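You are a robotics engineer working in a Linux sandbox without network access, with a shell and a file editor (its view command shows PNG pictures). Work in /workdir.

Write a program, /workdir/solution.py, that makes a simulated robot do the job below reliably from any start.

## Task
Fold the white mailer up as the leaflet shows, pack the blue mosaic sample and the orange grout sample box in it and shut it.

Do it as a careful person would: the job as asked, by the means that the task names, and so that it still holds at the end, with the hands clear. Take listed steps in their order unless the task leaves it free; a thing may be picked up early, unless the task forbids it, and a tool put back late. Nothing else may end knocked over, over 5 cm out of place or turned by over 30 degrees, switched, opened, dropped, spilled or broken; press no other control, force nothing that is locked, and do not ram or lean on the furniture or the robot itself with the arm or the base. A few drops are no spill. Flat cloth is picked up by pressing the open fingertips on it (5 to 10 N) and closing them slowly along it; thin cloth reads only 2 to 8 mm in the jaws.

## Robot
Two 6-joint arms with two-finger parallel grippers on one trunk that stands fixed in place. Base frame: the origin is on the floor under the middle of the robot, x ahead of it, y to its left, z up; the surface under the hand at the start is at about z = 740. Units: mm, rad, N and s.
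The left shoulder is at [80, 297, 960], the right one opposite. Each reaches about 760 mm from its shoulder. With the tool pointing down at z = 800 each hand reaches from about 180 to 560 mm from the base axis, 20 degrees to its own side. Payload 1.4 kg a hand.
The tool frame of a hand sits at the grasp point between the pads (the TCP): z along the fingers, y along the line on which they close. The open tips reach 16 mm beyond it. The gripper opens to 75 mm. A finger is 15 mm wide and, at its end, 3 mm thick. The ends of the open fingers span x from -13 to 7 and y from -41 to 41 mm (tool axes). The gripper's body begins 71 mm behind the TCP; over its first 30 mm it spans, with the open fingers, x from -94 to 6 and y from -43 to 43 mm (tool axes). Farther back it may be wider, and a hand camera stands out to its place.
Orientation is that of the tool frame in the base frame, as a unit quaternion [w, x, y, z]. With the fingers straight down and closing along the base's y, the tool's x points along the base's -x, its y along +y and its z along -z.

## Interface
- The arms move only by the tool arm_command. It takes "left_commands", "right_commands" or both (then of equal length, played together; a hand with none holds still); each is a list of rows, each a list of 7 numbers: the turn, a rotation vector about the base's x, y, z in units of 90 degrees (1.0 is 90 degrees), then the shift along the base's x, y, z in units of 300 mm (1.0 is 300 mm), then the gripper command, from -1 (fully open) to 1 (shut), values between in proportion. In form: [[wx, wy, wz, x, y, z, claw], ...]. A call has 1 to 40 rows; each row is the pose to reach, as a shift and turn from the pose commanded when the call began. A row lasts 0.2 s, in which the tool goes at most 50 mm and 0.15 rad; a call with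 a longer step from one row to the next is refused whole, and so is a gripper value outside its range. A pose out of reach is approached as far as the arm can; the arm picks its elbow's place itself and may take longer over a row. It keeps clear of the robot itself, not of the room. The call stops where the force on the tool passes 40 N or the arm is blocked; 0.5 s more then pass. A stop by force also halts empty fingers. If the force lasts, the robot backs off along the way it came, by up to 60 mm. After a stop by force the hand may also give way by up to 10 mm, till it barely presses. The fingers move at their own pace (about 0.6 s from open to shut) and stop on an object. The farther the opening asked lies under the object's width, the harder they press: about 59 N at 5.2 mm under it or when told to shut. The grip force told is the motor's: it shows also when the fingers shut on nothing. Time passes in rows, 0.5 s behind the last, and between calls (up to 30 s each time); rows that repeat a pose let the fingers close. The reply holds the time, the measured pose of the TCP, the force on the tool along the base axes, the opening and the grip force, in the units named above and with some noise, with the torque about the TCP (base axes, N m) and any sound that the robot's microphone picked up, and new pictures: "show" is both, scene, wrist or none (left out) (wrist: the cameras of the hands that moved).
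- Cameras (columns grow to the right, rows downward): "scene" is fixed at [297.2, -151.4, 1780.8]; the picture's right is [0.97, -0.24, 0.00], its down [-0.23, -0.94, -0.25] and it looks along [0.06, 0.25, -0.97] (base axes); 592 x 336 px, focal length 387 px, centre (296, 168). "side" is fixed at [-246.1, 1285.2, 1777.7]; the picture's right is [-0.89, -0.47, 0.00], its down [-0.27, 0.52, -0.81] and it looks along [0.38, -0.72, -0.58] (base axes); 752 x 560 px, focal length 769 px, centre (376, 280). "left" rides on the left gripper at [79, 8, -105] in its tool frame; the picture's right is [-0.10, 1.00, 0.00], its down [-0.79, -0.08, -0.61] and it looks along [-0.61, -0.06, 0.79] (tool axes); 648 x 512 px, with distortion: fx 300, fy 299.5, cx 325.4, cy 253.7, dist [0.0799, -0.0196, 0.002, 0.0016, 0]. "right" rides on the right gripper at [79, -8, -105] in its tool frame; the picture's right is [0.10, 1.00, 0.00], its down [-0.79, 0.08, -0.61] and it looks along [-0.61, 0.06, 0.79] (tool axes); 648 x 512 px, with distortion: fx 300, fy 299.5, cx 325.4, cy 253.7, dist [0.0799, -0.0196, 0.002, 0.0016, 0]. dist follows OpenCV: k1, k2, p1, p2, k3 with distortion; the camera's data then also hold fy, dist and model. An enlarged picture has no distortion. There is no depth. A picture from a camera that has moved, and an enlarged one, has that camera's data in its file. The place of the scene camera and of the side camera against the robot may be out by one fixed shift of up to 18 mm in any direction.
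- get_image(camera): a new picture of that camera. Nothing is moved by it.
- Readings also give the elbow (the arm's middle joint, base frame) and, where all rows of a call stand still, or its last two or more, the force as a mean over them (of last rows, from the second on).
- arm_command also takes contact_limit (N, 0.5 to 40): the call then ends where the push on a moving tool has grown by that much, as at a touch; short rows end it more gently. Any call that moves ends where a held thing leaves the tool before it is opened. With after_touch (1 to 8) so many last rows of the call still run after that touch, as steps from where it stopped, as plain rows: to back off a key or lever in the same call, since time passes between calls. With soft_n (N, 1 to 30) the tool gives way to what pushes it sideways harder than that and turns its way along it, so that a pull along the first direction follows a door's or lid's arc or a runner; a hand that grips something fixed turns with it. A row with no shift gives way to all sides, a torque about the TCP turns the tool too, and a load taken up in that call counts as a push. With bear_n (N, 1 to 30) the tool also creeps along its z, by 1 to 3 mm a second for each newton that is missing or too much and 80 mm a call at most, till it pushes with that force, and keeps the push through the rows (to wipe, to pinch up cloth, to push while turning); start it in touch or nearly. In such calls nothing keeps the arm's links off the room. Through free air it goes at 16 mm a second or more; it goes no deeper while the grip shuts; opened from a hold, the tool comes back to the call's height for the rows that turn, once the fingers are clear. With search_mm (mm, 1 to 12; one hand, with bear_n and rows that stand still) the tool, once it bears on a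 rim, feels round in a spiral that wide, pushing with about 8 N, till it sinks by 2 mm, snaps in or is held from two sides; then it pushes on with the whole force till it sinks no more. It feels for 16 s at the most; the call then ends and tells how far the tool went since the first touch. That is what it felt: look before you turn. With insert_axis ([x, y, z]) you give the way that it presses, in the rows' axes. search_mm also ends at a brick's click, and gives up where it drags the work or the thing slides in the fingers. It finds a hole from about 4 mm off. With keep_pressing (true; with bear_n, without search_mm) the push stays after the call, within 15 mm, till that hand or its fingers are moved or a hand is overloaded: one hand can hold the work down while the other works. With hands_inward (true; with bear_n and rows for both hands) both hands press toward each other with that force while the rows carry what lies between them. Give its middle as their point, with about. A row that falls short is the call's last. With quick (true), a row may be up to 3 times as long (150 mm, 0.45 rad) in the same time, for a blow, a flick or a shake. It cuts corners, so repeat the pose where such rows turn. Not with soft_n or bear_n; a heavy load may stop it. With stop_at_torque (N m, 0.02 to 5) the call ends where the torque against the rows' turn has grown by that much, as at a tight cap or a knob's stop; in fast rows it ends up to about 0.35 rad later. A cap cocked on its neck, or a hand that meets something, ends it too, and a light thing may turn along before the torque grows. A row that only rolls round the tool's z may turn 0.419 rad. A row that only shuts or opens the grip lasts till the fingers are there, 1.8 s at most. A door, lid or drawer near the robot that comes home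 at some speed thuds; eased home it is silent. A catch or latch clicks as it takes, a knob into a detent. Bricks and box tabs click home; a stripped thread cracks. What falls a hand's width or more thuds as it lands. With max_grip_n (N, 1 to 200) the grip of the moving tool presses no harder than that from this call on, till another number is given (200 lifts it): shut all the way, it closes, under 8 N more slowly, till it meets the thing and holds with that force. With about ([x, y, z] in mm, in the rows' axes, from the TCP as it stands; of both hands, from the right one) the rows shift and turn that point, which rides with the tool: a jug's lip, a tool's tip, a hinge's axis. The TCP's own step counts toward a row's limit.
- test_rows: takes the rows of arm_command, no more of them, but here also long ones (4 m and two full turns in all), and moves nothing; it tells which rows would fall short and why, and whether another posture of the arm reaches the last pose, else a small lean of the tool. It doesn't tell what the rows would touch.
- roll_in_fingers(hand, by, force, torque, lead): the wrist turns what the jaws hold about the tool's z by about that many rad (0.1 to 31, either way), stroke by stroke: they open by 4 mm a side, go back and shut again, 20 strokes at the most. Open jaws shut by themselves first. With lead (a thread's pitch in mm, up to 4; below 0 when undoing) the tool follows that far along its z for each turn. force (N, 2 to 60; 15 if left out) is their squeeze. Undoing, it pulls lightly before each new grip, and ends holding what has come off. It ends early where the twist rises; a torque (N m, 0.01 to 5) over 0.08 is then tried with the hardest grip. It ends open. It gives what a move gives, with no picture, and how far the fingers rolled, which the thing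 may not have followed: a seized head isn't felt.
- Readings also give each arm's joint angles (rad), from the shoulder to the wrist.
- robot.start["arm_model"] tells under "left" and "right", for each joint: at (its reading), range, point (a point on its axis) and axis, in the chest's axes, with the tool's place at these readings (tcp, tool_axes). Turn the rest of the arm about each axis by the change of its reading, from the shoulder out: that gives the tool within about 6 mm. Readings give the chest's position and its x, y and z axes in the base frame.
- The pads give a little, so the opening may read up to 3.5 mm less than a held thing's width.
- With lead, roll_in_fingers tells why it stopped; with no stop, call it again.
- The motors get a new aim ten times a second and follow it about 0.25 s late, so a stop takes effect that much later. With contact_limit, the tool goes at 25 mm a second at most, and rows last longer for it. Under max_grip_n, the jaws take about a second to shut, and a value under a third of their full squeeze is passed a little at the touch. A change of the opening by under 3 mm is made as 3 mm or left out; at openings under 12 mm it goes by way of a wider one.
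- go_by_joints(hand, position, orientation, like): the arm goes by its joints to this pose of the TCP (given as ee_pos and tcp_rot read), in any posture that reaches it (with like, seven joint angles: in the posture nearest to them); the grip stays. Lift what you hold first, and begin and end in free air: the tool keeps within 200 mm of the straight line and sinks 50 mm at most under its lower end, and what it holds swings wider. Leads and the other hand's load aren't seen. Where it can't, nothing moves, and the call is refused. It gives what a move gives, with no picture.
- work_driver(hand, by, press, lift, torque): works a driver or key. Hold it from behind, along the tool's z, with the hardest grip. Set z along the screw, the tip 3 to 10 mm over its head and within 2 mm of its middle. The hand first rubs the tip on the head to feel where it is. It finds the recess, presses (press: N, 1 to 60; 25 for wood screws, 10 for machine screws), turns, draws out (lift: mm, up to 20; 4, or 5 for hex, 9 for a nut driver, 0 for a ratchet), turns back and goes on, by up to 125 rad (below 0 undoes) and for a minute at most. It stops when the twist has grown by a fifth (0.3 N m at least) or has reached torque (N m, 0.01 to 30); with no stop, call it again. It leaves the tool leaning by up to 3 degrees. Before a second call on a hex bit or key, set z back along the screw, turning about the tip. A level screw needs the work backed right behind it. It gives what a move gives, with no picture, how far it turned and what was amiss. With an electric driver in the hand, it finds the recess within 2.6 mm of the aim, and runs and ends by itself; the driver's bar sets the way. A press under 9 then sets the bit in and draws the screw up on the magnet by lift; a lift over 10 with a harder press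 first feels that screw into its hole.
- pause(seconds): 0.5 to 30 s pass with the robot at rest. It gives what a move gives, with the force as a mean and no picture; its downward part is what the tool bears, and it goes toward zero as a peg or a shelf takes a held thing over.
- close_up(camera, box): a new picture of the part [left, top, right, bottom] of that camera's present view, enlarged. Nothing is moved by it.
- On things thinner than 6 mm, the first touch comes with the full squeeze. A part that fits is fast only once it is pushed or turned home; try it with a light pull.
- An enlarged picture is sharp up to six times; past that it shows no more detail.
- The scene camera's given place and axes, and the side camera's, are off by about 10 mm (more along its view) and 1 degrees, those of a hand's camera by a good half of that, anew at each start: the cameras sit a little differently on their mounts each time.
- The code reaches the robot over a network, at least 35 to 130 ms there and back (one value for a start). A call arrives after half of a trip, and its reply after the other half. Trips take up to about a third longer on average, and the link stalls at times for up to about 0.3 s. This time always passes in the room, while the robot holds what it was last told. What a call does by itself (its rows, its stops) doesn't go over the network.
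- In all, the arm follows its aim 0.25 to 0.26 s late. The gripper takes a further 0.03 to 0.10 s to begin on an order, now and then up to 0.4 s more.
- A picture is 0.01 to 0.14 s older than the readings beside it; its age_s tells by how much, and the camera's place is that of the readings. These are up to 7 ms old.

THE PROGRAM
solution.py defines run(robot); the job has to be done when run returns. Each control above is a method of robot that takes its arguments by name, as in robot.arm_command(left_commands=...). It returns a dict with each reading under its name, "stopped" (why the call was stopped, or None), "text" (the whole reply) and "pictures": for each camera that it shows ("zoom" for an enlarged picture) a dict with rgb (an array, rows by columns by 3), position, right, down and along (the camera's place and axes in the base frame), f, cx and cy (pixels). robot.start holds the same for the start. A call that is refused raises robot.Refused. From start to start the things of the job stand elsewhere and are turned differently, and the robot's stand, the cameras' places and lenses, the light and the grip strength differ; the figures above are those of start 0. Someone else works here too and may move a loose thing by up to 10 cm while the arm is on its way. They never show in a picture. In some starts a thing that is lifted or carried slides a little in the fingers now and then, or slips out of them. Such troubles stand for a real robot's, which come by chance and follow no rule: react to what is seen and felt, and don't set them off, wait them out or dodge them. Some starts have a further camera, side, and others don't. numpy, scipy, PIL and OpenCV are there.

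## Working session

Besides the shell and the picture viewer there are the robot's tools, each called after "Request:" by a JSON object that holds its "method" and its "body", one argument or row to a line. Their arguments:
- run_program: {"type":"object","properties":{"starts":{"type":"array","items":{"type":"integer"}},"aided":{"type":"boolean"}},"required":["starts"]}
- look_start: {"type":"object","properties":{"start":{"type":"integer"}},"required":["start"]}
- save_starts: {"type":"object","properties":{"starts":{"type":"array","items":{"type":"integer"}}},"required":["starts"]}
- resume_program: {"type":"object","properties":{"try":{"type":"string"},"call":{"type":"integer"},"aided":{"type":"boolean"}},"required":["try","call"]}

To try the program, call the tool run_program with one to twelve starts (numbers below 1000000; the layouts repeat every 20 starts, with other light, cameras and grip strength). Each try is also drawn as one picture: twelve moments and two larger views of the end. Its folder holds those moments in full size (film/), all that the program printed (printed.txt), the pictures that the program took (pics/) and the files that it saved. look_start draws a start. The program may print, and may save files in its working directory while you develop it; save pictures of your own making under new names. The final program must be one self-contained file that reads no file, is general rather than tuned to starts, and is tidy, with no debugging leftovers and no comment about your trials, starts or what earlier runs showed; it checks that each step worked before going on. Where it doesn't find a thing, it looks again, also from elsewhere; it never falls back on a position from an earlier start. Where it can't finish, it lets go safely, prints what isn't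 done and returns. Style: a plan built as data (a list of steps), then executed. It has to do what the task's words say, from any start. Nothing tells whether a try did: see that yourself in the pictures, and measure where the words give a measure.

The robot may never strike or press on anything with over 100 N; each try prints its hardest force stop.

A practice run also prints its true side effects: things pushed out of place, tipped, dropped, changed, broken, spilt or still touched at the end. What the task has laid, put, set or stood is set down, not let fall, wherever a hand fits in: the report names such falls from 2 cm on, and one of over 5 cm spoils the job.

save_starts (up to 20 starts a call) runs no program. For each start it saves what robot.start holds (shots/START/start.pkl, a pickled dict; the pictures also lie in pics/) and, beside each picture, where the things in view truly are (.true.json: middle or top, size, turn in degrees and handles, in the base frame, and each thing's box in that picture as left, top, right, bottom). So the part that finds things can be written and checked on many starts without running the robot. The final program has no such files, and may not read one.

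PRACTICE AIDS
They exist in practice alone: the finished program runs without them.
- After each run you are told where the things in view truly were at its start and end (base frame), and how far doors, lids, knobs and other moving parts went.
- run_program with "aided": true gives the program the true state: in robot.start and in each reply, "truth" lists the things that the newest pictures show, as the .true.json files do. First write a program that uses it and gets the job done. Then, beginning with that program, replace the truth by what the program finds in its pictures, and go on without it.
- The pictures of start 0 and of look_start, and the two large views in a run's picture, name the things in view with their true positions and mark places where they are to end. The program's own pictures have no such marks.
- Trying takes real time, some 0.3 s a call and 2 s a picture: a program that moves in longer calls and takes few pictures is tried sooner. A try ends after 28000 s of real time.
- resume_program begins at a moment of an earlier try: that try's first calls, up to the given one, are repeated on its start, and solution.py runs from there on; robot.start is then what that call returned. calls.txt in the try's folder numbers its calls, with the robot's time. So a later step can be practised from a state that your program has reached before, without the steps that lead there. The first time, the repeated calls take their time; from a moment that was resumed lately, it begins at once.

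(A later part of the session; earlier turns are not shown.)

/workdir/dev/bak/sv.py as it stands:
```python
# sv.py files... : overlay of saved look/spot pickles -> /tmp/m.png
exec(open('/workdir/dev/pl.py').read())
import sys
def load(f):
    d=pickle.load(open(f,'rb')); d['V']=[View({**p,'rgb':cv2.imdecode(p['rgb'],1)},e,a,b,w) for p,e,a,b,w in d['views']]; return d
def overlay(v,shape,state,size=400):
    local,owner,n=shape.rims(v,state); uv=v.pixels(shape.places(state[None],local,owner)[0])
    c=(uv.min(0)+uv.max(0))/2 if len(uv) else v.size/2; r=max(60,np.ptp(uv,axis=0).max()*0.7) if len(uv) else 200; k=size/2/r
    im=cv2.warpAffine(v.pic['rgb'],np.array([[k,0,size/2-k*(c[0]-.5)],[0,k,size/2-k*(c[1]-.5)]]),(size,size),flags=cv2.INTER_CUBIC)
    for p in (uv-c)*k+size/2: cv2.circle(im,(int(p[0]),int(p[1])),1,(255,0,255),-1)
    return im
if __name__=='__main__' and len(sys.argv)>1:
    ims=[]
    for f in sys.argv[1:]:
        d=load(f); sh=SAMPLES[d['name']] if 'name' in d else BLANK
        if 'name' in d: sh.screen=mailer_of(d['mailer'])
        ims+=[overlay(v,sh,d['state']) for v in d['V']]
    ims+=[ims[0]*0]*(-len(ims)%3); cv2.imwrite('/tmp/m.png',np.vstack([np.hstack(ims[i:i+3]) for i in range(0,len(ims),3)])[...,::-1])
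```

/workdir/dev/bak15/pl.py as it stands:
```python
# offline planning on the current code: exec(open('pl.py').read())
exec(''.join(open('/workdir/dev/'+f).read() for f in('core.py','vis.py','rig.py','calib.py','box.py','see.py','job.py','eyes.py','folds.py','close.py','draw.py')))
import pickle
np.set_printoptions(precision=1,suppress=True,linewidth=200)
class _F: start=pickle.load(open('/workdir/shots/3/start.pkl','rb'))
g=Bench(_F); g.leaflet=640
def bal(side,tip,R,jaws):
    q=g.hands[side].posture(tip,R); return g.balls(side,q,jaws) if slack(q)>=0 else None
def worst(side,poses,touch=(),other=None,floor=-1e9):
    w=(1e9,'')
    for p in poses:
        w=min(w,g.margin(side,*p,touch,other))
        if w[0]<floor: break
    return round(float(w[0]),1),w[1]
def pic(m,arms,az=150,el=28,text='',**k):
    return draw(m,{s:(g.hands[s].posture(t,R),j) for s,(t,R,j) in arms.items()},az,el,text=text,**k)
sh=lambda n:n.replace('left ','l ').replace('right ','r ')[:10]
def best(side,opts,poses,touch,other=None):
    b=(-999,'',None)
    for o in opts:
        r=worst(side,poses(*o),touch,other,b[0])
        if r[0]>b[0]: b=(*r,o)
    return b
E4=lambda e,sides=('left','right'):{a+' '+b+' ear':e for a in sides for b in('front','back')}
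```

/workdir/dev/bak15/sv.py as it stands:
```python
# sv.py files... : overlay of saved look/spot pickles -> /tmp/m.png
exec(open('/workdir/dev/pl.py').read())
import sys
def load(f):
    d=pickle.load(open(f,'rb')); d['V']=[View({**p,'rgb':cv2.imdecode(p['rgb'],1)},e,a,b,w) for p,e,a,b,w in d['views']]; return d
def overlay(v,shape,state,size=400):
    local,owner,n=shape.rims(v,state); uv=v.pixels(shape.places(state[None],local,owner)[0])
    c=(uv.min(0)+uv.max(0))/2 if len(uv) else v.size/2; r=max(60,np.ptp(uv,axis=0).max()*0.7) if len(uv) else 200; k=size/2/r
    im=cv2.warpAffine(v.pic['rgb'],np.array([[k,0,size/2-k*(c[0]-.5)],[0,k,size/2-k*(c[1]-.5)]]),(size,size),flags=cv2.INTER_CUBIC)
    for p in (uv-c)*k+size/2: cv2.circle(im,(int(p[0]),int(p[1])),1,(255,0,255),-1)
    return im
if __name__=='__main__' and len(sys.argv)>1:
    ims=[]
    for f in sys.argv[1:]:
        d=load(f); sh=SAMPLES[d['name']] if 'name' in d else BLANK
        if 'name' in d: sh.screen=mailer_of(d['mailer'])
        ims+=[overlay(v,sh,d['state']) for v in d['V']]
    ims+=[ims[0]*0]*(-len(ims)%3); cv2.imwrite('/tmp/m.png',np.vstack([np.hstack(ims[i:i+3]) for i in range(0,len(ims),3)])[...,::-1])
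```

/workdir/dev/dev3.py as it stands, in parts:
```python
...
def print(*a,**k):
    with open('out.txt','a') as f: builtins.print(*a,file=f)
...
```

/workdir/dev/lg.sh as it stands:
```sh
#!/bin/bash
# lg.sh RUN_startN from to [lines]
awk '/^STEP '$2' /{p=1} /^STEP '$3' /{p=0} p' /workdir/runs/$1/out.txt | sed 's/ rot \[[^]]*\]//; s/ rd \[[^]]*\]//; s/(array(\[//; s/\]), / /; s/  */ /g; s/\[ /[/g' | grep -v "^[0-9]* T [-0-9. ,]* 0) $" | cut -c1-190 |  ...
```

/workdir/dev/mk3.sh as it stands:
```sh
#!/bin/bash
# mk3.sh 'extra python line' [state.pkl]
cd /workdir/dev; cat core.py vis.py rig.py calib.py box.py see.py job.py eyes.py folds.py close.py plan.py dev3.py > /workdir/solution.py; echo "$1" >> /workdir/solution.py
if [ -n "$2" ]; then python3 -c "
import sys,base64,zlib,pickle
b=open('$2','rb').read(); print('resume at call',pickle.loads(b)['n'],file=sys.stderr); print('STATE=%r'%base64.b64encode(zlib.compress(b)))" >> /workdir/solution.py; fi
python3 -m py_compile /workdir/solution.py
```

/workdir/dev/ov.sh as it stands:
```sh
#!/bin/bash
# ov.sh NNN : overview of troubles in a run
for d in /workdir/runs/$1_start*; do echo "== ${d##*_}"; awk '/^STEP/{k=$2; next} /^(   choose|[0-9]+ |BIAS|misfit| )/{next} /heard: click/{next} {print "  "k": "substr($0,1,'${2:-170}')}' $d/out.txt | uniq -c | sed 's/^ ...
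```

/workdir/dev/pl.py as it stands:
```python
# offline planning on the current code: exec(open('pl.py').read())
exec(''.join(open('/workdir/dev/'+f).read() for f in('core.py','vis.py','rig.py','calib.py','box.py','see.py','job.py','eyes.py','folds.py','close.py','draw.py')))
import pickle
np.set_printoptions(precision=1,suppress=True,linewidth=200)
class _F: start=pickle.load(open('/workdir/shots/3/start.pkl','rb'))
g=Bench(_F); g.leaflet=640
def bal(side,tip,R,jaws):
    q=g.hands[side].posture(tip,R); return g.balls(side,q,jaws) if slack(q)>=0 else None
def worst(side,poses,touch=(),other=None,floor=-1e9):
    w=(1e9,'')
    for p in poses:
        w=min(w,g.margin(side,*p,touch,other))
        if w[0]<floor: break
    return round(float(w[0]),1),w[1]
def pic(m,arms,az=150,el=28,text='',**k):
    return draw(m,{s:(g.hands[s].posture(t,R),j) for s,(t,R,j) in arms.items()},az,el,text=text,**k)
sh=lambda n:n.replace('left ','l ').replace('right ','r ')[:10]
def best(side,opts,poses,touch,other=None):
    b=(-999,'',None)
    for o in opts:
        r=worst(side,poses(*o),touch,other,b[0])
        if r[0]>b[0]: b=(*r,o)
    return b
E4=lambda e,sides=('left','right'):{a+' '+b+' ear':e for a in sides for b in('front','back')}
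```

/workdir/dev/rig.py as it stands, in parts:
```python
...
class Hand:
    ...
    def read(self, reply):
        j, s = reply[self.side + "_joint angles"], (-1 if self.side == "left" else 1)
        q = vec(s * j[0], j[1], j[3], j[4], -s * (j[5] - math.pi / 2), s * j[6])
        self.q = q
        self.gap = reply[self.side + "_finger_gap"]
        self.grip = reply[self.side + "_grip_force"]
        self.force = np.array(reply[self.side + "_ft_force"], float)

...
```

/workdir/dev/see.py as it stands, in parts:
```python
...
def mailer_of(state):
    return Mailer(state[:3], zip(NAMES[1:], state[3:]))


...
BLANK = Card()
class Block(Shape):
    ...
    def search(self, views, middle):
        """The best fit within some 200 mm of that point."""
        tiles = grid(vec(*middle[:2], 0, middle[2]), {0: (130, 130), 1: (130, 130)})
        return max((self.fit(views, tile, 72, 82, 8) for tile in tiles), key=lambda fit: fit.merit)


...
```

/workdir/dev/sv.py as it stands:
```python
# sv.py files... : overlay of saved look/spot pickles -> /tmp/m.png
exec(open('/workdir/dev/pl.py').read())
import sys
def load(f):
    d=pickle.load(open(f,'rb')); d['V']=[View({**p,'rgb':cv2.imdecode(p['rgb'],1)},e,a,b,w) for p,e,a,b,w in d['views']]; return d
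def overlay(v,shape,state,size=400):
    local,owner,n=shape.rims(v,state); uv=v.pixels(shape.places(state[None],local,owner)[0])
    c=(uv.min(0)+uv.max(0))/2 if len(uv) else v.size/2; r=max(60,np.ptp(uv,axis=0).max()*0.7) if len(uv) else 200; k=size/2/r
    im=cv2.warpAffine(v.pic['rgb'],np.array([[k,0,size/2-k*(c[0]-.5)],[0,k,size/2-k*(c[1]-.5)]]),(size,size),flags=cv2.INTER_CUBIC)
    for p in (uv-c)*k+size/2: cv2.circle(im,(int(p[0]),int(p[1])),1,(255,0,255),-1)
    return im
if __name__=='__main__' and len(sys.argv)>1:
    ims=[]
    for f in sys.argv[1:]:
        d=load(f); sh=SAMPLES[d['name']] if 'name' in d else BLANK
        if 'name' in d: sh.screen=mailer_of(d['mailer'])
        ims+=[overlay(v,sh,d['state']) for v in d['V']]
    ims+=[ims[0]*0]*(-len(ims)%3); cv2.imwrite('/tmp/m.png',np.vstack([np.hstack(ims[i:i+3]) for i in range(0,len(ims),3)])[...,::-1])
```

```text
truly, at the end (base frame, mm): white mailer middle [368.0, 94.0, 741.0], turned -86.0 degrees; blue mosaic sample middle [373.0, 130.0, 751.0], turned -175.0 degrees; white mailer inside top [372.0, 94.0, 743.0], turned -86.0 degrees; orange grout sample box middle [374.0, 61.0, 752.0], turned -176.0 degrees; blue work shorts middle [364.0, -318.0, 772.0], its own corners (two of the hem, then the upper outer ends) [[404.0, -270.0, 741.0], [294.0, -290.0, 741.0], [277.0, -267.0, 766.0], [407.0, -227.0, 745.0]], the middle of its top edge [279.0, -310.0, 785.0], 20% lying open
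truly, parts that move: white mailer right back ear turns from 90 (shut) to 0 (open) degrees: 0 at the start, -30.2 to 156.6 on the way, 89.6 at the end; white mailer back wall turns from 90 (shut) to 0 (open) degrees: -0 at the start, -0 to 148 on the way, 91.1 at the end; white mailer right lid wing turns from 90 (shut) to 0 (open) degrees: 0 at the start, -1.3 to 161.6 on the way, 93.4 at the end; white mailer right inner wall turns from 90 (shut) to 0 (open) degrees: 0 at the start, 0 to 108.1 on the way, 89.6 at the end; white mailer right wall top turns from 90 (shut) to 0 (open) degrees: 0 at the start, 0 to 99.6 on the way, 89.8 at the end; white mailer left back ear turns from 90 (shut) to 0 (open) degrees: 0 at the start, -30.3 to 150.9 on the way, 89.6 at the end; white mailer left outer wall turns from 90 (shut) to 0 (open) degrees: 0 at the start, -1.6 to 90.6 on the way, 89.6 at the end; white mailer right outer wall turns from 90 (shut) to 0 (open) degrees: 0 at the start, 0 to 90.4 on the way, 89.6 at the end

start 68: the program ran to its end; ended at 893 s after 657 calls; force stops 0; side effects: none; picture: runs/088_start68/film.png
truly, at the start (base frame, mm): white mailer middle [324.0, 68.0, 741.0], turned -110.0 degrees; blue mosaic sample middle [354.0, -271.0, 760.0], turned -98.0 degrees; white mailer inside top [328.0, 66.0, 743.0], turned -110.0 degrees; orange grout sample box middle [442.0, -286.0, 761.0], turned -103.0 degrees; white mailer front wall middle [235.0, 99.0, 741.0], turned to 0.0 degrees (shut 90.0, open 0.0); sample board middle [398.0, -279.0, 746.0], turned -100.0 degrees; white mailer right front ear middle [192.0, -22.0, 741.0], turned to -0.0 degrees (shut 90.0, open 0.0); white mailer right outer wall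 middle [279.0, -60.0, 741.0], turned to 0.0 degrees (shut 90.0, open 0.0); white mailer right inner wall middle [256.0, -125.0, 741.0], turned to 0.0 degrees (shut 90.0, open 0.0); white mailer back wall middle [414.0, 35.0, 741.0], turned to -0.0 degrees (shut 90.0, open 0.0); white mailer right wall top middle [267.0, -92.0, 741.0], turned to 0.0 degrees (shut 90.0, open 0.0); white mailer right back ear middle [370.0, -85.0, 741.0], turned to 0.0 degrees (shut 90.0, open 0.0); white mailer left front ear middle [279.0, 220.0, 741.0], turned to -0.0 degrees (shut 90.0, open 0.0); white mailer left outer wall middle [370.0, 195.0, 741.0], turned to 0.0 degrees (shut 90.0, open 0.0); white mailer right lid wing middle [465.0, -105.0, 741.0], turned to 0.0 degrees (shut 90.0, open 0.0); white mailer left wall top middle [381.0, 228.0, 741.0], turned to 0.0 degrees (shut 90.0, open 0.0)
truly, at the end (base frame, mm): white mailer middle [384.0, 96.0, 741.0], turned -85.0 degrees; blue mosaic sample middle [385.0, 133.0, 751.0], turned -175.0 degrees; white mailer inside top [388.0, 96.0, 743.0], turned -85.0 degrees; orange grout sample box middle [389.0, 63.0, 752.0], turned -174.0 degrees; blue work shorts middle [464.0, -468.0, 772.0], its own corners (two of the hem, then the upper outer ends) [[504.0, -420.0, 741.0], [394.0, -440.0, 741.0], [377.0, -417.0, 766.0], [507.0, -377.0, 745.0]], the middle of its top edge [379.0, -460.0, 785.0], 20% lying open; white mailer left wall top middle [375.0, 196.0, 805.0], turned to 86.8 degrees (shut 90.0, open 0.0); sample board middle [398.0, -279.0, 746.0], turned -100.0 degrees
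truly, parts that move: white mailer front wall turns from 90 (shut) to 0 (open) degrees: 0 at the start, -0.2 to 89.6 on the way, 89.3 at the end; white mailer right front ear turns from 90 (shut) to 0 (open) degrees: -0 at the start, -0 to 148.5 on the way, 89.6 at the end; white mailer right outer wall turns from 90 (shut) to 0 (open) degrees: 0 at the start, 0 to 90.5 on the way, 89.6 at the end; white mailer right inner wall turns from 90 (shut) to 0 (open) degrees: 0 at the start, 0 to 111 on the way, 88.7 at the end; white mailer back wall turns from 90 (shut) to 0 (open) degrees: -0 at the start, -0.1 to 148.3 on the way, 91.1 at the end; white mailer right wall top turns from 90 (shut) to 0 (open) degrees: 0 at the start, 0 to 99.2 on the way, 90.6 at the end; white mailer right back ear turns from 90 (shut) to 0 (open) degrees: 0 at the start, -31.2 to 163 on the way, 89.6 at the end; white mailer left front ear turns from 90 (shut) to 0 (open) degrees: -0 at the start, -0 to 158.4 on the way, 89.7 at the end

start 62: the program ran to its end; ended at 881 s after 660 calls; force stops 0; side effects: none; picture: runs/088_start62/film.png
truly, at the start (base frame, mm): white mailer middle [301.0, 284.0, 741.0], turned -82.0 degrees; blue mosaic sample middle [230.0, -182.0, 760.0], turned -85.0 degrees; white mailer inside top [305.0, 285.0, 743.0], turned -82.0 degrees; orange grout sample box middle [319.0, -177.0, 761.0], turned -90.0 degrees; white mailer back wall middle [396.0, 298.0, 741.0], turned to -0.0 degrees (shut 90.0, open 0.0); white mailer right inner wall middle [331.0, 82.0, 741.0], turned to 0.0 degrees (shut 90.0, open 0.0); white mailer left back ear middle [375.0, 425.0, 741.0], turned to 0.0 degrees (shut 90.0, open 0.0);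 white mailer left outer wall middle [281.0, 418.0, 741.0], turned to 0.0 degrees (shut 90.0, open 0.0); white mailer right wall top middle [326.0, 116.0, 741.0], turned to 0.0 degrees (shut 90.0, open 0.0); white mailer right front ear middle [226.0, 143.0, 741.0], turned to -0.0 degrees (shut 90.0, open 0.0); white mailer lid middle [488.0, 312.0, 741.0], turned to 0.0 degrees (shut 90.0, open 0.0); white mailer front wall middle [207.0, 270.0, 741.0], turned to 0.0 degrees (shut 90.0, open 0.0); white mailer right outer wall middle [321.0, 151.0, 741.0], turned to 0.0 degrees (shut 90.0, open 0.0); white mailer left wall top middle [276.0, 452.0, 741.0], turned to 0.0 degrees (shut 90.0, open 0.0); white mailer right back ear middle [413.0, 171.0, 741.0], turned to 0.0 degrees (shut 90.0, open 0.0); white mailer left lid wing middle [473.0, 426.0, 741.0], turned to 0.0 degrees (shut 90.0, open 0.0)
truly, at the end (base frame, mm): white mailer middle [356.0, 102.0, 741.0], turned -86.0 degrees; blue mosaic sample middle [357.0, 137.0, 751.0], turned -178.0 degrees; white mailer inside top [360.0, 103.0, 743.0], turned -86.0 degrees; orange grout sample box middle [360.0, 68.0, 752.0], turned -175.0 degrees; blue work shorts middle [364.0, -368.0, 772.0], its own corners (two of the hem, then the upper outer ends) [[404.0, -320.0, 741.0], [294.0, -340.0, 741.0], [277.0, -317.0, 766.0], [407.0, -277.0, 745.0]], the middle of its top edge [279.0, -360.0, 785.0], 20% lying open
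truly, parts that move: white mailer back wall turns from 90 (shut) to 0 (open) degrees: -0 at the start, -0.2 to 147.8 on the way, 91.1 at the end; white mailer right inner wall turns from 90 (shut) to 0 (open) degrees: 0 at the start, 0 to 110.5 on the way, 89.1 at the end; white mailer left back ear turns from 90 (shut) to 0 (open) degrees: 0 at the start, -29.5 to 153.5 on the way, 89.6 at the end; white mailer left outer wall turns from 90 (shut) to 0 (open) degrees: 0 at the start, -1.7 to 90.5 on the way, 89.6 at the end; white mailer right wall top turns from 90 (shut) to 0 (open) degrees: 0 at the start, 0 to 99.3 on the way, 90.3 at the end; white mailer right front ear turns from 90 (shut) to 0 (open) degrees: -0 at the start, -0 to 158.5 on the way, 89.6 at the end; white mailer lid turns from 90 (shut) to 0 (open) degrees: 0 at the start, -11.2 to 91 on the way, 90.8 at the end; white mailer front wall turns from 90 (shut) to 0 (open) degrees: 0 at the start, -0.2 to 89.5 on the way, 89.3 at the end

start 66: the program ran to its end; ended at 924 s after 682 calls; force stops 0; side effects: none; picture: runs/088_start66/film.png
truly, at the start (base frame, mm): white mailer middle [389.0, 150.0, 741.0], turned -96.0 degrees; blue mosaic sample middle [403.0, -182.0, 760.0], turned -83.0 degrees; white mailer inside top [393.0, 149.0, 743.0], turned -96.0 degrees; orange grout sample box middle [493.0, -174.0, 761.0], turned -88.0 degrees; white mailer front wall middle [294.0, 160.0, 741.0], turned to 0.0 degrees (shut 90.0, open 0.0); white mailer right front ear middle [281.0, 32.0, 741.0], turned to -0.0 degrees (shut 90.0, open 0.0); white mailer right outer wall middle [374.0, 16.0, 741.0], turned to 0.0 degrees (shut 90.0, open 0.0); blue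 work shorts middle [514.0, -368.0, 772.0], its own corners (two of the hem, then the upper outer ends) [[554.0, -320.0, 741.0], [444.0, -340.0, 741.0], [427.0, -317.0, 766.0], [557.0, -277.0, 745.0]], the middle of its top edge [429.0, -360.0, 785.0], 20% lying open; white mailer left front ear middle [309.0, 288.0, 741.0], turned to -0.0 degrees (shut 90.0, open 0.0); white mailer right wall top middle [371.0, -19.0, 741.0], turned to 0.0 degrees (shut 90.0, open 0.0); white mailer left outer wall middle [404.0, 284.0, 741.0], turned to 0.0 degrees (shut 90.0, open 0.0); white mailer back wall middle [484.0, 140.0, 741.0], turned to -0.0 degrees (shut 90.0, open 0.0); white mailer right inner wall middle [367.0, -53.0, 741.0], turned to 0.0 degrees (shut 90.0, open 0.0); white mailer left wall top middle [408.0, 319.0, 741.0], turned to 0.0 degrees (shut 90.0, open 0.0); white mailer right back ear middle [469.0, 12.0, 741.0], turned to 0.0 degrees (shut 90.0, open 0.0); white mailer left back ear middle [497.0, 268.0, 741.0], turned to 0.0 degrees (shut 90.0, open 0.0)
truly, at the end (base frame, mm): white mailer middle [365.0, 96.0, 741.0], turned -86.0 degrees; blue mosaic sample middle [360.0, 135.0, 751.0], turned -175.0 degrees; white mailer inside top [369.0, 96.0, 743.0], turned -86.0 degrees; orange grout sample box middle [369.0, 62.0, 752.0], turned -175.0 degrees; blue work shorts middle [514.0, -368.0, 772.0], its own corners (two of the hem, then the upper outer ends) [[554.0, -320.0, 741.0], [444.0, -340.0, 741.0], [427.0, -317.0, 766.0], [557.0, -277.0, 745.0]], the middle of its top edge [429.0, -360.0, 785.0], 20% lying open
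truly, parts that move: white mailer front wall turns from 90 (shut) to 0 (open) degrees: 0 at the start, -0.3 to 89.6 on the way, 89.3 at the end; white mailer right front ear turns from 90 (shut) to 0 (open) degrees: -0 at the start, -0 to 154.3 on the way, 89.6 at the end; white mailer right outer wall turns from 90 (shut) to 0 (open) degrees: 0 at the start, 0 to 90.4 on the way, 89.6 at the end; white mailer left front ear turns from 90 (shut) to 0 (open) degrees: -0 at the start, -0 to 155.3 on the way, 89.6 at the end; white mailer right wall top turns from 90 (shut) to 0 (open) degrees: 0 at the start, 0 to 99.6 on the way, 89.7 at the end; white mailer left outer wall turns from 90 (shut) to 0 (open) degrees: 0 at the start, -2.5 to 90.5 on the way, 89.6 at the end; white mailer back wall turns from 90 (shut) to 0 (open) degrees: -0 at the start, -0.4 to 146.7 on the way, 91.1 at the end; white mailer right inner wall turns from 90 (shut) to 0 (open) degrees: 0 at the start, 0 to 111 on the way, 89.6 at the end

start 70: the program ran to its end; ended at 962 s after 705 calls; force stops 0; side effects: none; picture: runs/088_start70/film.png
truly, at the start (base frame, mm): white mailer middle [465.0, 157.0, 741.0], turned -61.0 degrees; blue mosaic sample middle [429.0, -174.0, 760.0], turned -90.0 degrees; white mailer inside top [469.0, 159.0, 743.0], turned -61.0 degrees; orange grout sample box middle [519.0, -177.0, 761.0], turned -95.0 degrees; white mailer left inner wall middle [367.0, 336.0, 741.0], turned to 0.0 degrees (shut 90.0, open 0.0); white mailer left wall top middle [384.0, 306.0, 741.0], turned to 0.0 degrees (shut 90.0, open 0.0); white mailer left outer wall middle [400.0, 275.0, 741.0], turned to 0.0 degrees (shut 90.0, open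 0.0); blue work shorts middle [564.0, -368.0, 772.0], its own corners (two of the hem, then the upper outer ends) [[604.0, -320.0, 741.0], [494.0, -340.0, 741.0], [477.0, -317.0, 766.0], [607.0, -277.0, 745.0]], the middle of its top edge [479.0, -360.0, 785.0], 20% lying open; white mailer left back ear middle [486.0, 315.0, 741.0], turned to 0.0 degrees (shut 90.0, open 0.0); white mailer left front ear middle [321.0, 224.0, 741.0], turned to -0.0 degrees (shut 90.0, open 0.0); white mailer left lid wing middle [577.0, 350.0, 741.0], turned to 0.0 degrees (shut 90.0, open 0.0); sample board middle [474.0, -176.0, 746.0], turned -92.0 degrees
truly, at the end (base frame, mm): white mailer middle [360.0, 105.0, 741.0], turned -85.0 degrees; blue mosaic sample middle [360.0, 140.0, 751.0], turned -175.0 degrees; white mailer inside top [364.0, 105.0, 743.0], turned -85.0 degrees; orange grout sample box middle [364.0, 71.0, 752.0], turned -175.0 degrees
truly, parts that move: white mailer left inner wall turns from 90 (shut) to 0 (open) degrees: 0 at the start, 0 to 109.3 on the way, 92.7 at the end; white mailer left wall top turns from 90 (shut) to 0 (open) degrees: 0 at the start, 0 to 96.3 on the way, 86.6 at the end; white mailer left outer wall turns from 90 (shut) to 0 (open) degrees: 0 at the start, -1.9 to 90.5 on the way, 89.6 at the end; white mailer left back ear turns from 90 (shut) to 0 (open) degrees: 0 at the start, -28.6 to 153.3 on the way, 89.6 at the end; white mailer left front ear turns from 90 (shut) to 0 (open) degrees: -0 at the start, -0 to 156 on the way, 89.6 at the end; white mailer left lid wing turns from 90 (shut) to 0 (open) degrees: 0 at the start, 0 to 159.3 on the way, 93.4 at the end; white mailer front wall turns from 90 (shut) to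 0 (open) degrees: 0 at the start, -0.1 to 89.5 on the way, 89.3 at the end; white mailer back wall turns from 90 (shut) to 0 (open) degrees: -0 at the start, -0 to 147.6 on the way, 91.1 at the end

start 72: the program ran to its end; ended at 365 s after 263 calls; force stops 0; side effects: none; picture: runs/088_start72/film.png
truly, at the start (base frame, mm): white mailer middle [445.0, 213.0, 741.0], turned -95.0 degrees; blue mosaic sample middle [388.0, -138.0, 760.0], turned -77.0 degrees; white mailer inside top [449.0, 212.0, 743.0], turned -95.0 degrees; orange grout sample box middle [477.0, -121.0, 761.0], turned -82.0 degrees; white mailer front wall middle [351.0, 221.0, 741.0], turned to 0.0 degrees (shut 90.0, open 0.0); white mailer right front ear middle [341.0, 92.0, 741.0], turned to -0.0 degrees (shut 90.0, open 0.0); white mailer right outer wall middle [434.0, 78.0, 741.0], turned to 0.0 degrees (shut 90.0, open 0.0); white mailer right wall top middle [431.0, 43.0, 741.0], turned to 0.0 degrees (shut 90.0, open 0.0); white mailer left front ear middle [362.0, 349.0, 741.0], turned to -0.0 degrees (shut 90.0, open 0.0); white mailer right inner wall middle [428.0, 9.0, 741.0], turned to 0.0 degrees (shut 90.0, open 0.0); white mailer back wall middle [541.0, 205.0, 741.0], turned to -0.0 degrees (shut 90.0, open 0.0); white mailer left outer wall middle [457.0, 347.0, 741.0], turned to 0.0 degrees (shut 90.0, open 0.0); white mailer right back ear middle [528.0, 76.0, 741.0], turned to 0.0 degrees (shut 90.0, open 0.0); blue work shorts middle [514.0, -318.0, 772.0], its own corners (two of the hem, then the upper outer ends) [[554.0, -270.0, 741.0], [444.0, -290.0, 741.0], [427.0, -267.0, 766.0], [557.0, -227.0, 745.0]], the middle of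 its top edge [429.0, -310.0, 785.0], 20% lying open; white mailer left wall top middle [460.0, 382.0, 741.0], turned to 0.0 degrees (shut 90.0, open 0.0); white mailer left back ear middle [550.0, 333.0, 741.0], turned to 0.0 degrees (shut 90.0, open 0.0)
truly, at the end (base frame, mm): white mailer middle [453.0, 201.0, 793.0], turned -79.0 degrees; blue mosaic sample middle [388.0, -138.0, 760.0], turned -77.0 degrees; white mailer inside top [456.0, 202.0, 790.0], turned -79.0 degrees; orange grout sample box middle [477.0, -121.0, 761.0], turned -82.0 degrees; white mailer left front ear middle [402.0, 322.0, 870.0], turned to 14.5 degrees (shut 90.0, open 0.0); white mailer left inner wall middle [415.0, 402.0, 793.0], turned to 1.0 degrees (shut 90.0, open 0.0); white mailer left wall top middle [421.0, 368.0, 792.0], turned to 0.9 degrees (shut 90.0, open 0.0); white mailer left outer wall middle [427.0, 333.0, 792.0], turned to 0.3 degrees (shut 90.0, open 0.0); white mailer front wall middle [420.0, 195.0, 873.0], turned to 50.7 degrees (shut 90.0, open 0.0)
truly, parts that move: white mailer front wall turns from 90 (shut) to 0 (open) degrees: 0 at the start, -0.4 to 89.3 on the way, 50.7 at the end; white mailer right front ear turns from 90 (shut) to 0 (open) degrees: -0 at the start, -0 to 1.2 on the way, 1.1 at the end; white mailer right outer wall turns from 90 (shut) to 0 (open) degrees: 0 at the start, 0 to 1.1 on the way, 0.3 at the end; white mailer right wall top turns from 90 (shut) to 0 (open) degrees: 0 at the start, 0 to 0.4 on the way, 0.3 at the end; white mailer left front ear turns from 90 (shut) to 0 (open) degrees: -0 at the start, -0 to 38.9 on the way, 14.5 at the end; white mailer right inner wall turns from 90 (shut) to 0 (open)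 degrees: 0 at the start, 0 to 0 on the way, -0 at the end; white mailer back wall turns from 90 (shut) to 0 (open) degrees: -0 at the start, -0 to 148 on the way, 48.6 at the end; white mailer left outer wall turns from 90 (shut) to 0 (open) degrees: 0 at the start, -2.2 to 0.7 on the way, 0.3 at the end
```

```bash
cd /workdir/dev; mkdir -p bak17; cp *.py *.sh bak17/; ./ov.sh 088 170 12; ./lg.sh 088_start72 6 9 70 | cut -c1-210
```

```text
== start61
1   36: END 37 t=894 cpu 54
== start62
1   36: END 37 t=881 cpu 48
== start63
1   3: raise the back wall: the blank was not felt
1   17: TEXT 419 ['stopped in row 1 (right hand): the held thing left the tool; the commanded pose is now the measured one']
1   36: END 37 t=1016 cpu 54
== start64
1   36: END 37 t=908 cpu 52
== start66
1   17: TEXT 392 ['stopped in row 1 (right hand): the held thing left the tool; the commanded pose is now the measured one']
1   36: END 37 t=924 cpu 50
== start67
1   11: TEXT 277 ['stopped in row 3 (left hand): the held thing left the tool; the commanded pose is now the measured one']
1   36: END 37 t=1031 cpu 62
== start68
1   36: END 37 t=893 cpu 50
== start70
1   2: lift a back ear: the ear did not come up
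1   36: END 37 t=962 cpu 54
== start72
1   3: raise the back wall: the blank was not felt
1   8: fold the left back ear in: the left back ear does not stay in
5   8: fold the left back ear in: the left hand has no room to work (table)
1   8: FAILED 8
1   8: END 8 t=365 cpu 30
== start73
1   0: TEXT 35 ["left hand out of reach, approached as far as the arm can: row 13 (row 13: the arm would meet the robot's body; short by 2.0 mm and 0.087 rad)"]
1   0: TEXT 38 ["left hand out of reach, approached as far as the arm can: row 1 (row 1: the arm would meet the robot's body; short by 2.0 mm and 0.07 rad)"]
1   0: TEXT 41 ["left hand out of reach, approached as far as the arm can: row 1 (row 1: the arm would meet the robot's body; short by 2.0 mm and 0.07 rad)"]
1   0: TEXT 44 ["left hand out of reach, approached as far as the arm can: row 1 (row 1: the arm would meet the robot's body; short by 2.0 mm and 0.07 rad)"]
1   0: TEXT 47 ["left hand out of reach, approached as far as the arm can: row 1 (row 1: the arm would meet the robot's body; short by 2.0 mm and 0.07 rad)"]
1   0: TEXT 50 ["left hand out of reach, approached as far as the arm can: row 1 (row 1: the arm would meet the robot's body; short by 2.0 mm and 0.052 rad)"]
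1   36: END 37 t=874 cpu 39
== start78
1   36: TEXT 693 ['stopped in row 5 (right hand): the held thing left the tool; the commanded pose is now the measured one']
1   36: END 37 t=964 cpu 51
== start79
1   11: TEXT 281 ["left hand out of reach, approached as far as the arm can: row 1 (row 1: the arm can't take that pose from this posture; short by 0.0 mm and 0.052 rad)"]
1   11: TEXT 286 ['stopped in row 3 (left hand): the held thing left the tool; the commanded pose is now the measured one']
1   36: END 37 t=920 cpu 46
STEP 6 raise the front wall call 187
 choose left 18 ('reach', (10, 1))
191 t=267 look 3 428/481 [450.8 255.1 -11.8] err [-0.3 1.2 -0.1] dbt 0.9 
201 edge grip l tip [-98. 126.2 4.9] err [-1.5 -0.8 -0.5] F [-0.8 0.5 0.2] gap 54.9 grip 49.8
206 raised l tip [-171.9 56.2 29.5] err [0.4 0.1 1.6] F [0.9 0.7 0.6] gap 54.7 grip 49.6
208 t=290 look 2 311/351 [401.4 231.5 10.3] err [0.5 -1. -0. ] dbt 1.5 F=43(43)~0 B=77(78)
STEP 7 hold the front wall upright call 208
 choose right 12 ('trunk', (-68, -50, 1))
212 face grip r tip [-89.3 -68.1 26.5] err [0.9 -0.1 0.3] F [-0.6 -0.4 0.2] gap 2.2 grip 49.9
215 taken 44 shift -0.9 r tip [-91.3 -69.4 23.6] err [-1.1 -1.3 -2.9] F [0. 0.1 -3.8] gap 2.2 grip 50.3
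221 pinned r tip [-77.6 -58.9 34.7] err [0. 0. 0.] F [-1.6 -1.4 -10.2] gap 2.2 grip 50.2
224 t=315 look 3 298/364 [403. 225.6 -1. ] err [-0.8 1.1 -0.4] dbt 0.9 LFE=11(11)
STEP 8 fold the left back ear in call 224
 choose left 16 ('left front ear', (0, -7, 0))
236 T ear 1.8, -4.1, -0.6 0) B=46.3 LBE=-4.5 LFE=14.5
243 t=340 look 3 347/423 [405.7 222.4 -1.8] err [1. 0.9 -0.1] dbt 0.9 B=47(?)~1 LBE=-6(-4)~1 RBE=-7(-4)
fold the left back ear in: the left back ear does not stay in
247 t=346 look 2 347/403 [405.2 221.4 -1.8] err [0.4 -0.1 -0.1] dbt 1.5 
fold the left back ear in: the left hand has no room to work (table)
250 t=348 look 2 347/399 [405.1 221.3 -1.8] err [0.4 -0.2 -0.1] dbt 1.5 
fold the left back ear in: the left hand has no room to work (table)
253 t=350 look 2 347/402 [405.1 221.6 -1.8] err [0.4 0.1 -0.1] dbt 1.5 RW=5(1)
fold the left back ear in: the left hand has no room to work (table)
256 t=353 look 2 352/402 [405.1 221.6 -1.8] err [0.4 0.1 -0.1] dbt 1.5 RW=5(1)
fold the left back ear in: the left hand has no room to work (table)
259 t=355 look 2 349/402 [405.1 221.6 -1.8] err [0.4 0.1 -0.1] dbt 1.5 RW=5(1)
fold the left back ear in: the left hand has no room to work (table)
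FAILED 8
263 T end 47.3, -28.6, 12.1 51) F=50.7
END 8 t=365 cpu 30
```

View /workdir/runs/088_start72/film.png

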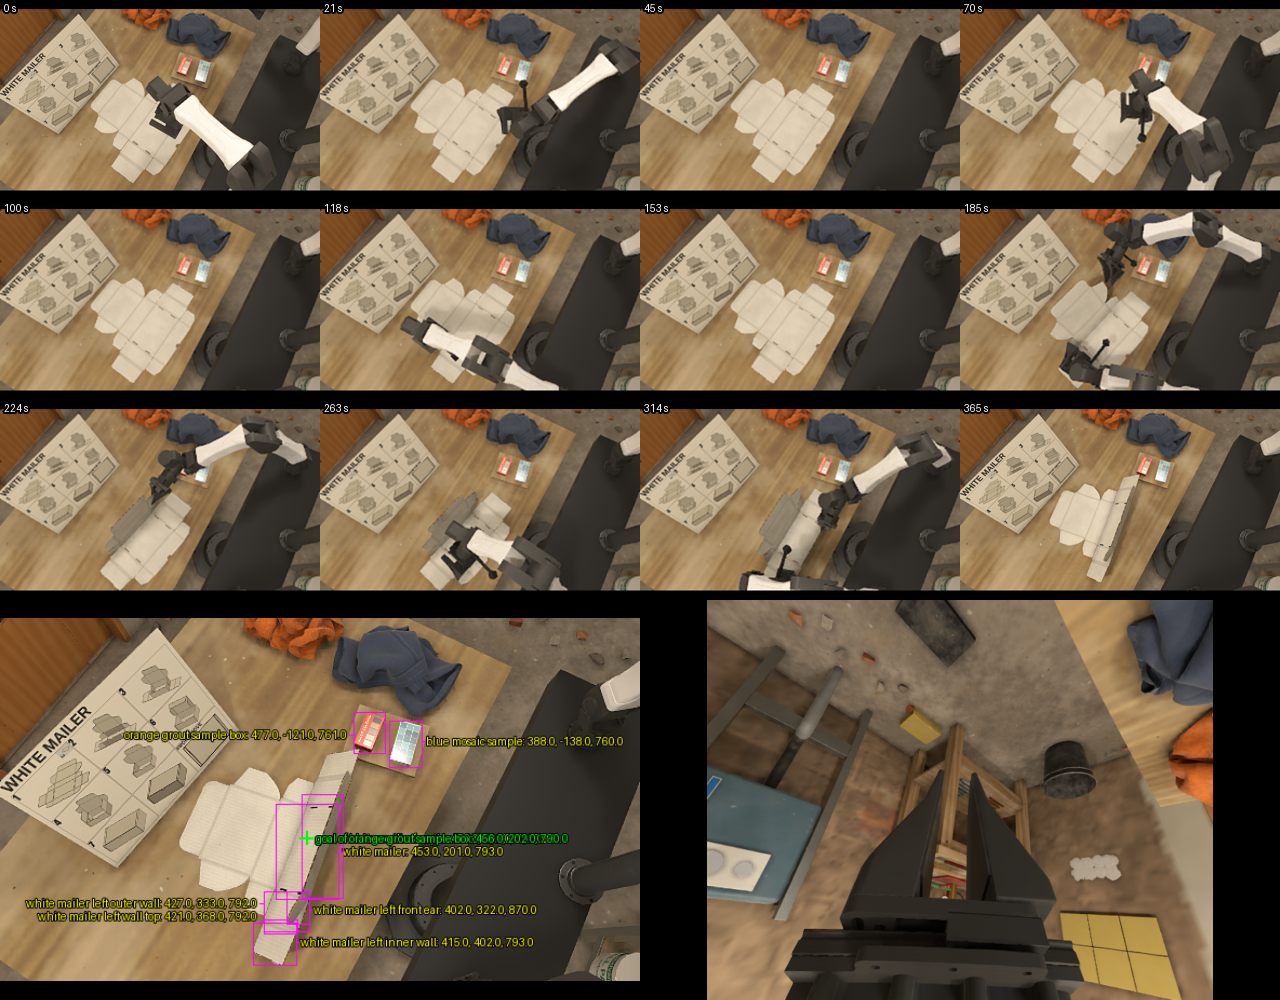

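```bash
cd /workdir/dev; ./lg.sh 088_start72 3 6 70 | cut -c1-200; for r in ../runs/088* ../runs/083*; do echo -n "${r: -11} "; python3 - $r <<'E'
import re,sys
t=open(sys.argv[1]+'/out.txt').read(); out=[]
for k in (4,5,6,7,8,9,10):
    m=re.search(r'STEP %d .*?(STEP %d |\Z)'%(k,k+1),t,re.S)
    if m: out.append('%d:'%k+','.join(re.findall(r' B=(-?[\d.]+(?:\([\d?]+\))?)',m[0])))
m=re.search(r'STEP 8 .*?choose left (.*?)\n',t,re.S)
print(*out, m and m[1])
E
done
```

```text
STEP 3 raise the back wall call 93
 choose left 19 ('table', (-10, -1))
97 t=135 look 3 462/514 [445.1 208.3 -5.6] err [-0.5 2.2 0. ] dbt 0.9 
raise the back wall: the blank was not felt
115 t=153 look 2 509/536 [443.8 206.9 -5.5] err [-0.8 0.9 0.2] dbt 1.5 
 choose left 19 ('table', (-10, -1))
119 t=157 look 3 461/514 [444.4 208.7 -5.4] err [-0.2 2.7 0.2] dbt 0.9 
133 edge grip l tip [96.3 125.8 4.5] err [-0.2 -1.2 0.9] F [-0.2 0. -2. ] gap 54.9 grip 49.9
135 raised l tip [105.4 162.9 31.3] err [1. -1.2 0.7] F [7.9 0.9 -7.2] gap 54.9 grip 49.6
137 t=180 look 2 385/436 [459.8 250.8 -12.2] err [-0.3 0.9 -0.5] dbt 1.5 B=60(60)~1
STEP 4 crease the back wall call 137
 choose right 18 ('reach', (-106, 103, -69))
143 wing grip r tip [116.3 -106.9 89.3] err [0.4 -0.9 -1.1] F [0.3 -0.1 -0.5] gap 2.1 grip 49.9
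 choose left 18 ('table', (-35, 15, 225))
149 t=199 look 2 405/447 [458.9 252.3 -12.7] err [-0.2 0.4 -0.1] dbt 1.4 B=55(55)~1
156 T held -4.7, 1.7, 1.1 0) B=148.0 LBE=-30.2 L=-6.6 RBE=-30.2
157 back r tip [64.1 -106.4 103.2] err [-3.4 0.5 -0.4] F [-0.8 -3.1 -4.3] gap 2.1 grip 49.8
158 T -7.8, 0.7, 1.1 1) B=86.6 LBE=-9.8 L=-1.2 RBE=-13.0 RW=1.1
163 t=228 look 3 525/626 [450.8 253.9 -11.6] err [-0.4 0.9 0.1] dbt 1.2 B=86(85)~0 L=-1(-1)~1 LBE=-9(?)
STEP 5 lift a front ear call 163
 choose left 30 ('table', (0, 1))
168 t=236 look 3 460/539 [451.9 252.9 -11.6] err [0.8 -0.1 0. ] dbt 0.9 
180 squeeze l tip [-87. 130.6 3.5] err [0.9 -0.4 0.1] F [0.2 -3.2 -21.8] gap 61.9 grip 11.3
181 rolled l tip [-88.1 123.8 22.9] err [-0.7 -1.6 0.7] F [0.5 -4. -18.8] gap 60.1 grip 2.1
187 t=263 look 3 464/515 [451.4 254. -11.7] err [0.3 -0. -0.1] dbt 0.9 LFE=18(18)~1
088_start61 4:55(54),147.8,87.8,85(85) 5: 6:76(78) 7: 8:77(?) 9: 10:92.1,86(86) 15 ('table', (0, 0, 0))
088_start62 4:55(54),147.8,85.4,85(85) 5: 6:78(79) 7: 8:76.1,77(?) 9: 10:92.1,86(86) 14 ('left front ear', (0, 0, 0))
088_start63 4:55(54),147.7,85.5,85(85) 5: 6:79(79) 7: 8:76.3,76(?) 9: 10:92.1,86(86) 15 ('left wing', (0, 0, -12))
088_start64 4:54(54),147.9,86.3,85(85) 5: 6: 7: 8:78.5,79(?) 9: 10:92.1,87(86) 14 ('left wing', (7, -7, 0))
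088_start66 4:55(55),146.7,86.4,85(84) 5: 6:78(78) 7: 8:76.1,76(?) 9: 10:92.1,85(85) 17 ('left front ear', (0, 0, 0))
088_start67 4:55(54),148.3,87.1,85(85) 5: 6:78(78) 7: 8:76.3,76(?) 9: 10:92.1,86(86) 15 ('table', (0, 0, 0))
088_start68 4:55(54),148.3,88.7,86(85) 5: 6:81(80) 7: 8:77.3,78(?) 9: 10:92.1,86(86) 15 ('left front ear', (7, -7, 0))
088_start70 4:55(54),147.6,87.8,86(85) 5: 6:78(78) 7: 8:75.2,75(?) 9: 10:92.1,85(86) 15 ('left front ear', (0, 0, 0))
088_start72 4:55(55),148.0,86.6,86(85) 5: 6:77(78) 7: 8:46.3,47(?) 16 ('left front ear', (0, -7, 0))
088_start73 4:56(54),147.6,87.5,86(85) 5: 6: 7: 8:75.6,76(?) 9: 10:92.1,86(85) 16 ('table', (0, 0, 0))
088_start78 4:56(54),147.9,86.4,86(85) 5: 6:78(79) 7: 8:75.1,76(?) 9: 10:92.1,86(86) 16 ('left front ear', (0, -7, 0))
088_start79 4:57(56),147.9,88.4,86(85) 5: 6:79(79) 7: 8:76.1,77(?) 9: 10:92.1,86(86) 15 ('left front ear', (0, 0, -12))
083_start40 4:56(55),147.3,87.4,85(85) 5: 6:77(78) 7: 8:75.2,75(?) 9: 10:92.1,85(85) 14 ('table', (0, 0, 0))
083_start45 4:54(52),148.2,87.5,85(85) 5: 6: 7: 8:74.4,74(?) 9: 10:92.1,86(86) 15 ('left front ear', (0, -7, 0))
083_start47 None
083_start49 4:57(54),148.1,88.0,86(85) 5: 6: 7: 8:75.9,77(76) 9: 10:92.1,87(86) 16 ('left front ear', (0, 0, 0))
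083_start51 4:56(55),148.0,87.4,86(85) 5: 6:79(80) 7: 8:76.8,76(?) 9: 10:92.1,86(86) 14 ('left wing', (7, -7, 0))
083_start52 4:55(53),146.9,86.2,85(84) 5: 6: 7: 8:76.7,77(?) 9: 10:92.1,86(85) 14 ('left wing', (7, -7, 0))
083_start53 4:53(53),147.6,87.1,85(85) 5: 6: 7: 8:77.7,77(?) 9: 10:92.1,86(86) 12 ('left wing', (7, -7, 0))
083_start54 4:55(55),147.5,87.9,85(85) 5: 6:79(80) 7: 8:76.5,77(?) 9: 10:92.1,86(86) 15 ('left front ear', (0, 0, 0))
083_start55 4:57(55),147.6,87.9,86(85) 5: 6: 7: 8:76.4,77(?) 9: 10:92.1,86(86) 13 ('left wing', (7, -7, 0))
083_start56 4:54(53),147.1,86.3,85(84) 5: 6:78(79) 7: 8:75.4,76(?) 9: 10:92.1,85(85) 15 ('left front ear', (0, 0, 0))
083_start58 4:55(53),147.0,85.8,85(84) 5: 6: 7: 8:74.5,75(?) 9: 10:92.1,86(85) 13 ('left wing', (7, -7, 0))
083_start77 4:52(52),147.0,87.4,84(84) 5: 6:77(79) 7: 8:75.3,76(?) 9: 10:92.1,86(85) 17 ('table', (0, 0, 0))
```

```bash
cd /workdir/dev; ls ../runs/088_start72/pics | grep png | tail -22 | tr '\n' ' '; sed -n 222,240p ../runs/088_start72/calls.txt | cut -c1-160; ls ../runs/088_start72/film; python3 - <<'E'
import sys; sys.argv=['x']
exec(open('/workdir/dev/sv.py').read())
ims=[]
for f in ['088_start72/look_224','088_start72/look_243']:
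    d=load('../runs/'+f+'.pkl'); ims+=[overlay(v,BLANK,d['state'],430) for v in d['V']][:3]; m=mailer_of(d['state']); print({k:round(v) for k,v in m.angles.items() if abs(v)>2}, d['true'][1] and {k:round(v) for k,v in d['true'][1].items() if abs(v)>2})
cv2.imwrite('/tmp/m.png',np.vstack([np.hstack(ims[i:i+3]) for i in range(0,len(ims),3)])[...,::-1])
E
./mk3.sh 'UNTIL=9; VERBOSE=(8,); TRACE=(8,); ATTEMPTS=1' ../runs/088_start72/state_08.pkl
```

```text
218_zoom.png 219_left.png 236_zoom.png 237_zoom.png 253_zoom.png 254_zoom.png 255_left.png 267_zoom.png 273_zoom.png 274_zoom.png 275_left.png 278_zoom.png 279_zoom.png 281_zoom.png 282_zoom.png 284_zoom.png 285_zoom.png 287_zoom.png 288_zoom.png 291_zoom.png 292_zoom.png 296_zoom.png 222 315.5 s close_up
223 315.6 s close_up
224 315.7 s get_image
225 319.2 s arm_command
226 320.6 s arm_command
227 321.6 s arm_command
228 322.8 s arm_command
229 323.8 s arm_command
230 324.8 s arm_command
231 325.8 s arm_command
232 326.9 s arm_command
233 327.9 s arm_command
234 329.1 s arm_command
235 329.9 s arm_command
236 330.0 s close_up
237 335.6 s pause
238 337.5 s arm_command
239 338.7 s arm_command
240 340.1 s arm_command
00_0s.png
01_21s.png
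02_45s.png
03_70s.png
04_100s.png
05_118s.png
06_153s.png
07_185s.png
08_224s.png
09_263s.png
10_314s.png
11_365s.png
{'front': 87, 'back': 79, 'left front ear': 11, 'left back ear': -9, 'right front ear': 2, 'right back ear': -14} {'left front ear': 11, 'front': 88, 'right back ear': -13, 'back': 78, 'left back ear': -10}
{'front': 88, 'back': 47, 'flap': 2, 'left front ear': 14, 'left back ear': -6, 'right front ear': 2, 'right back ear': -7, 'right wing': 3} {'front': 88, 'left front ear': 14, 'left back ear': -4, 'right back ear': -4}resume at call 224
```

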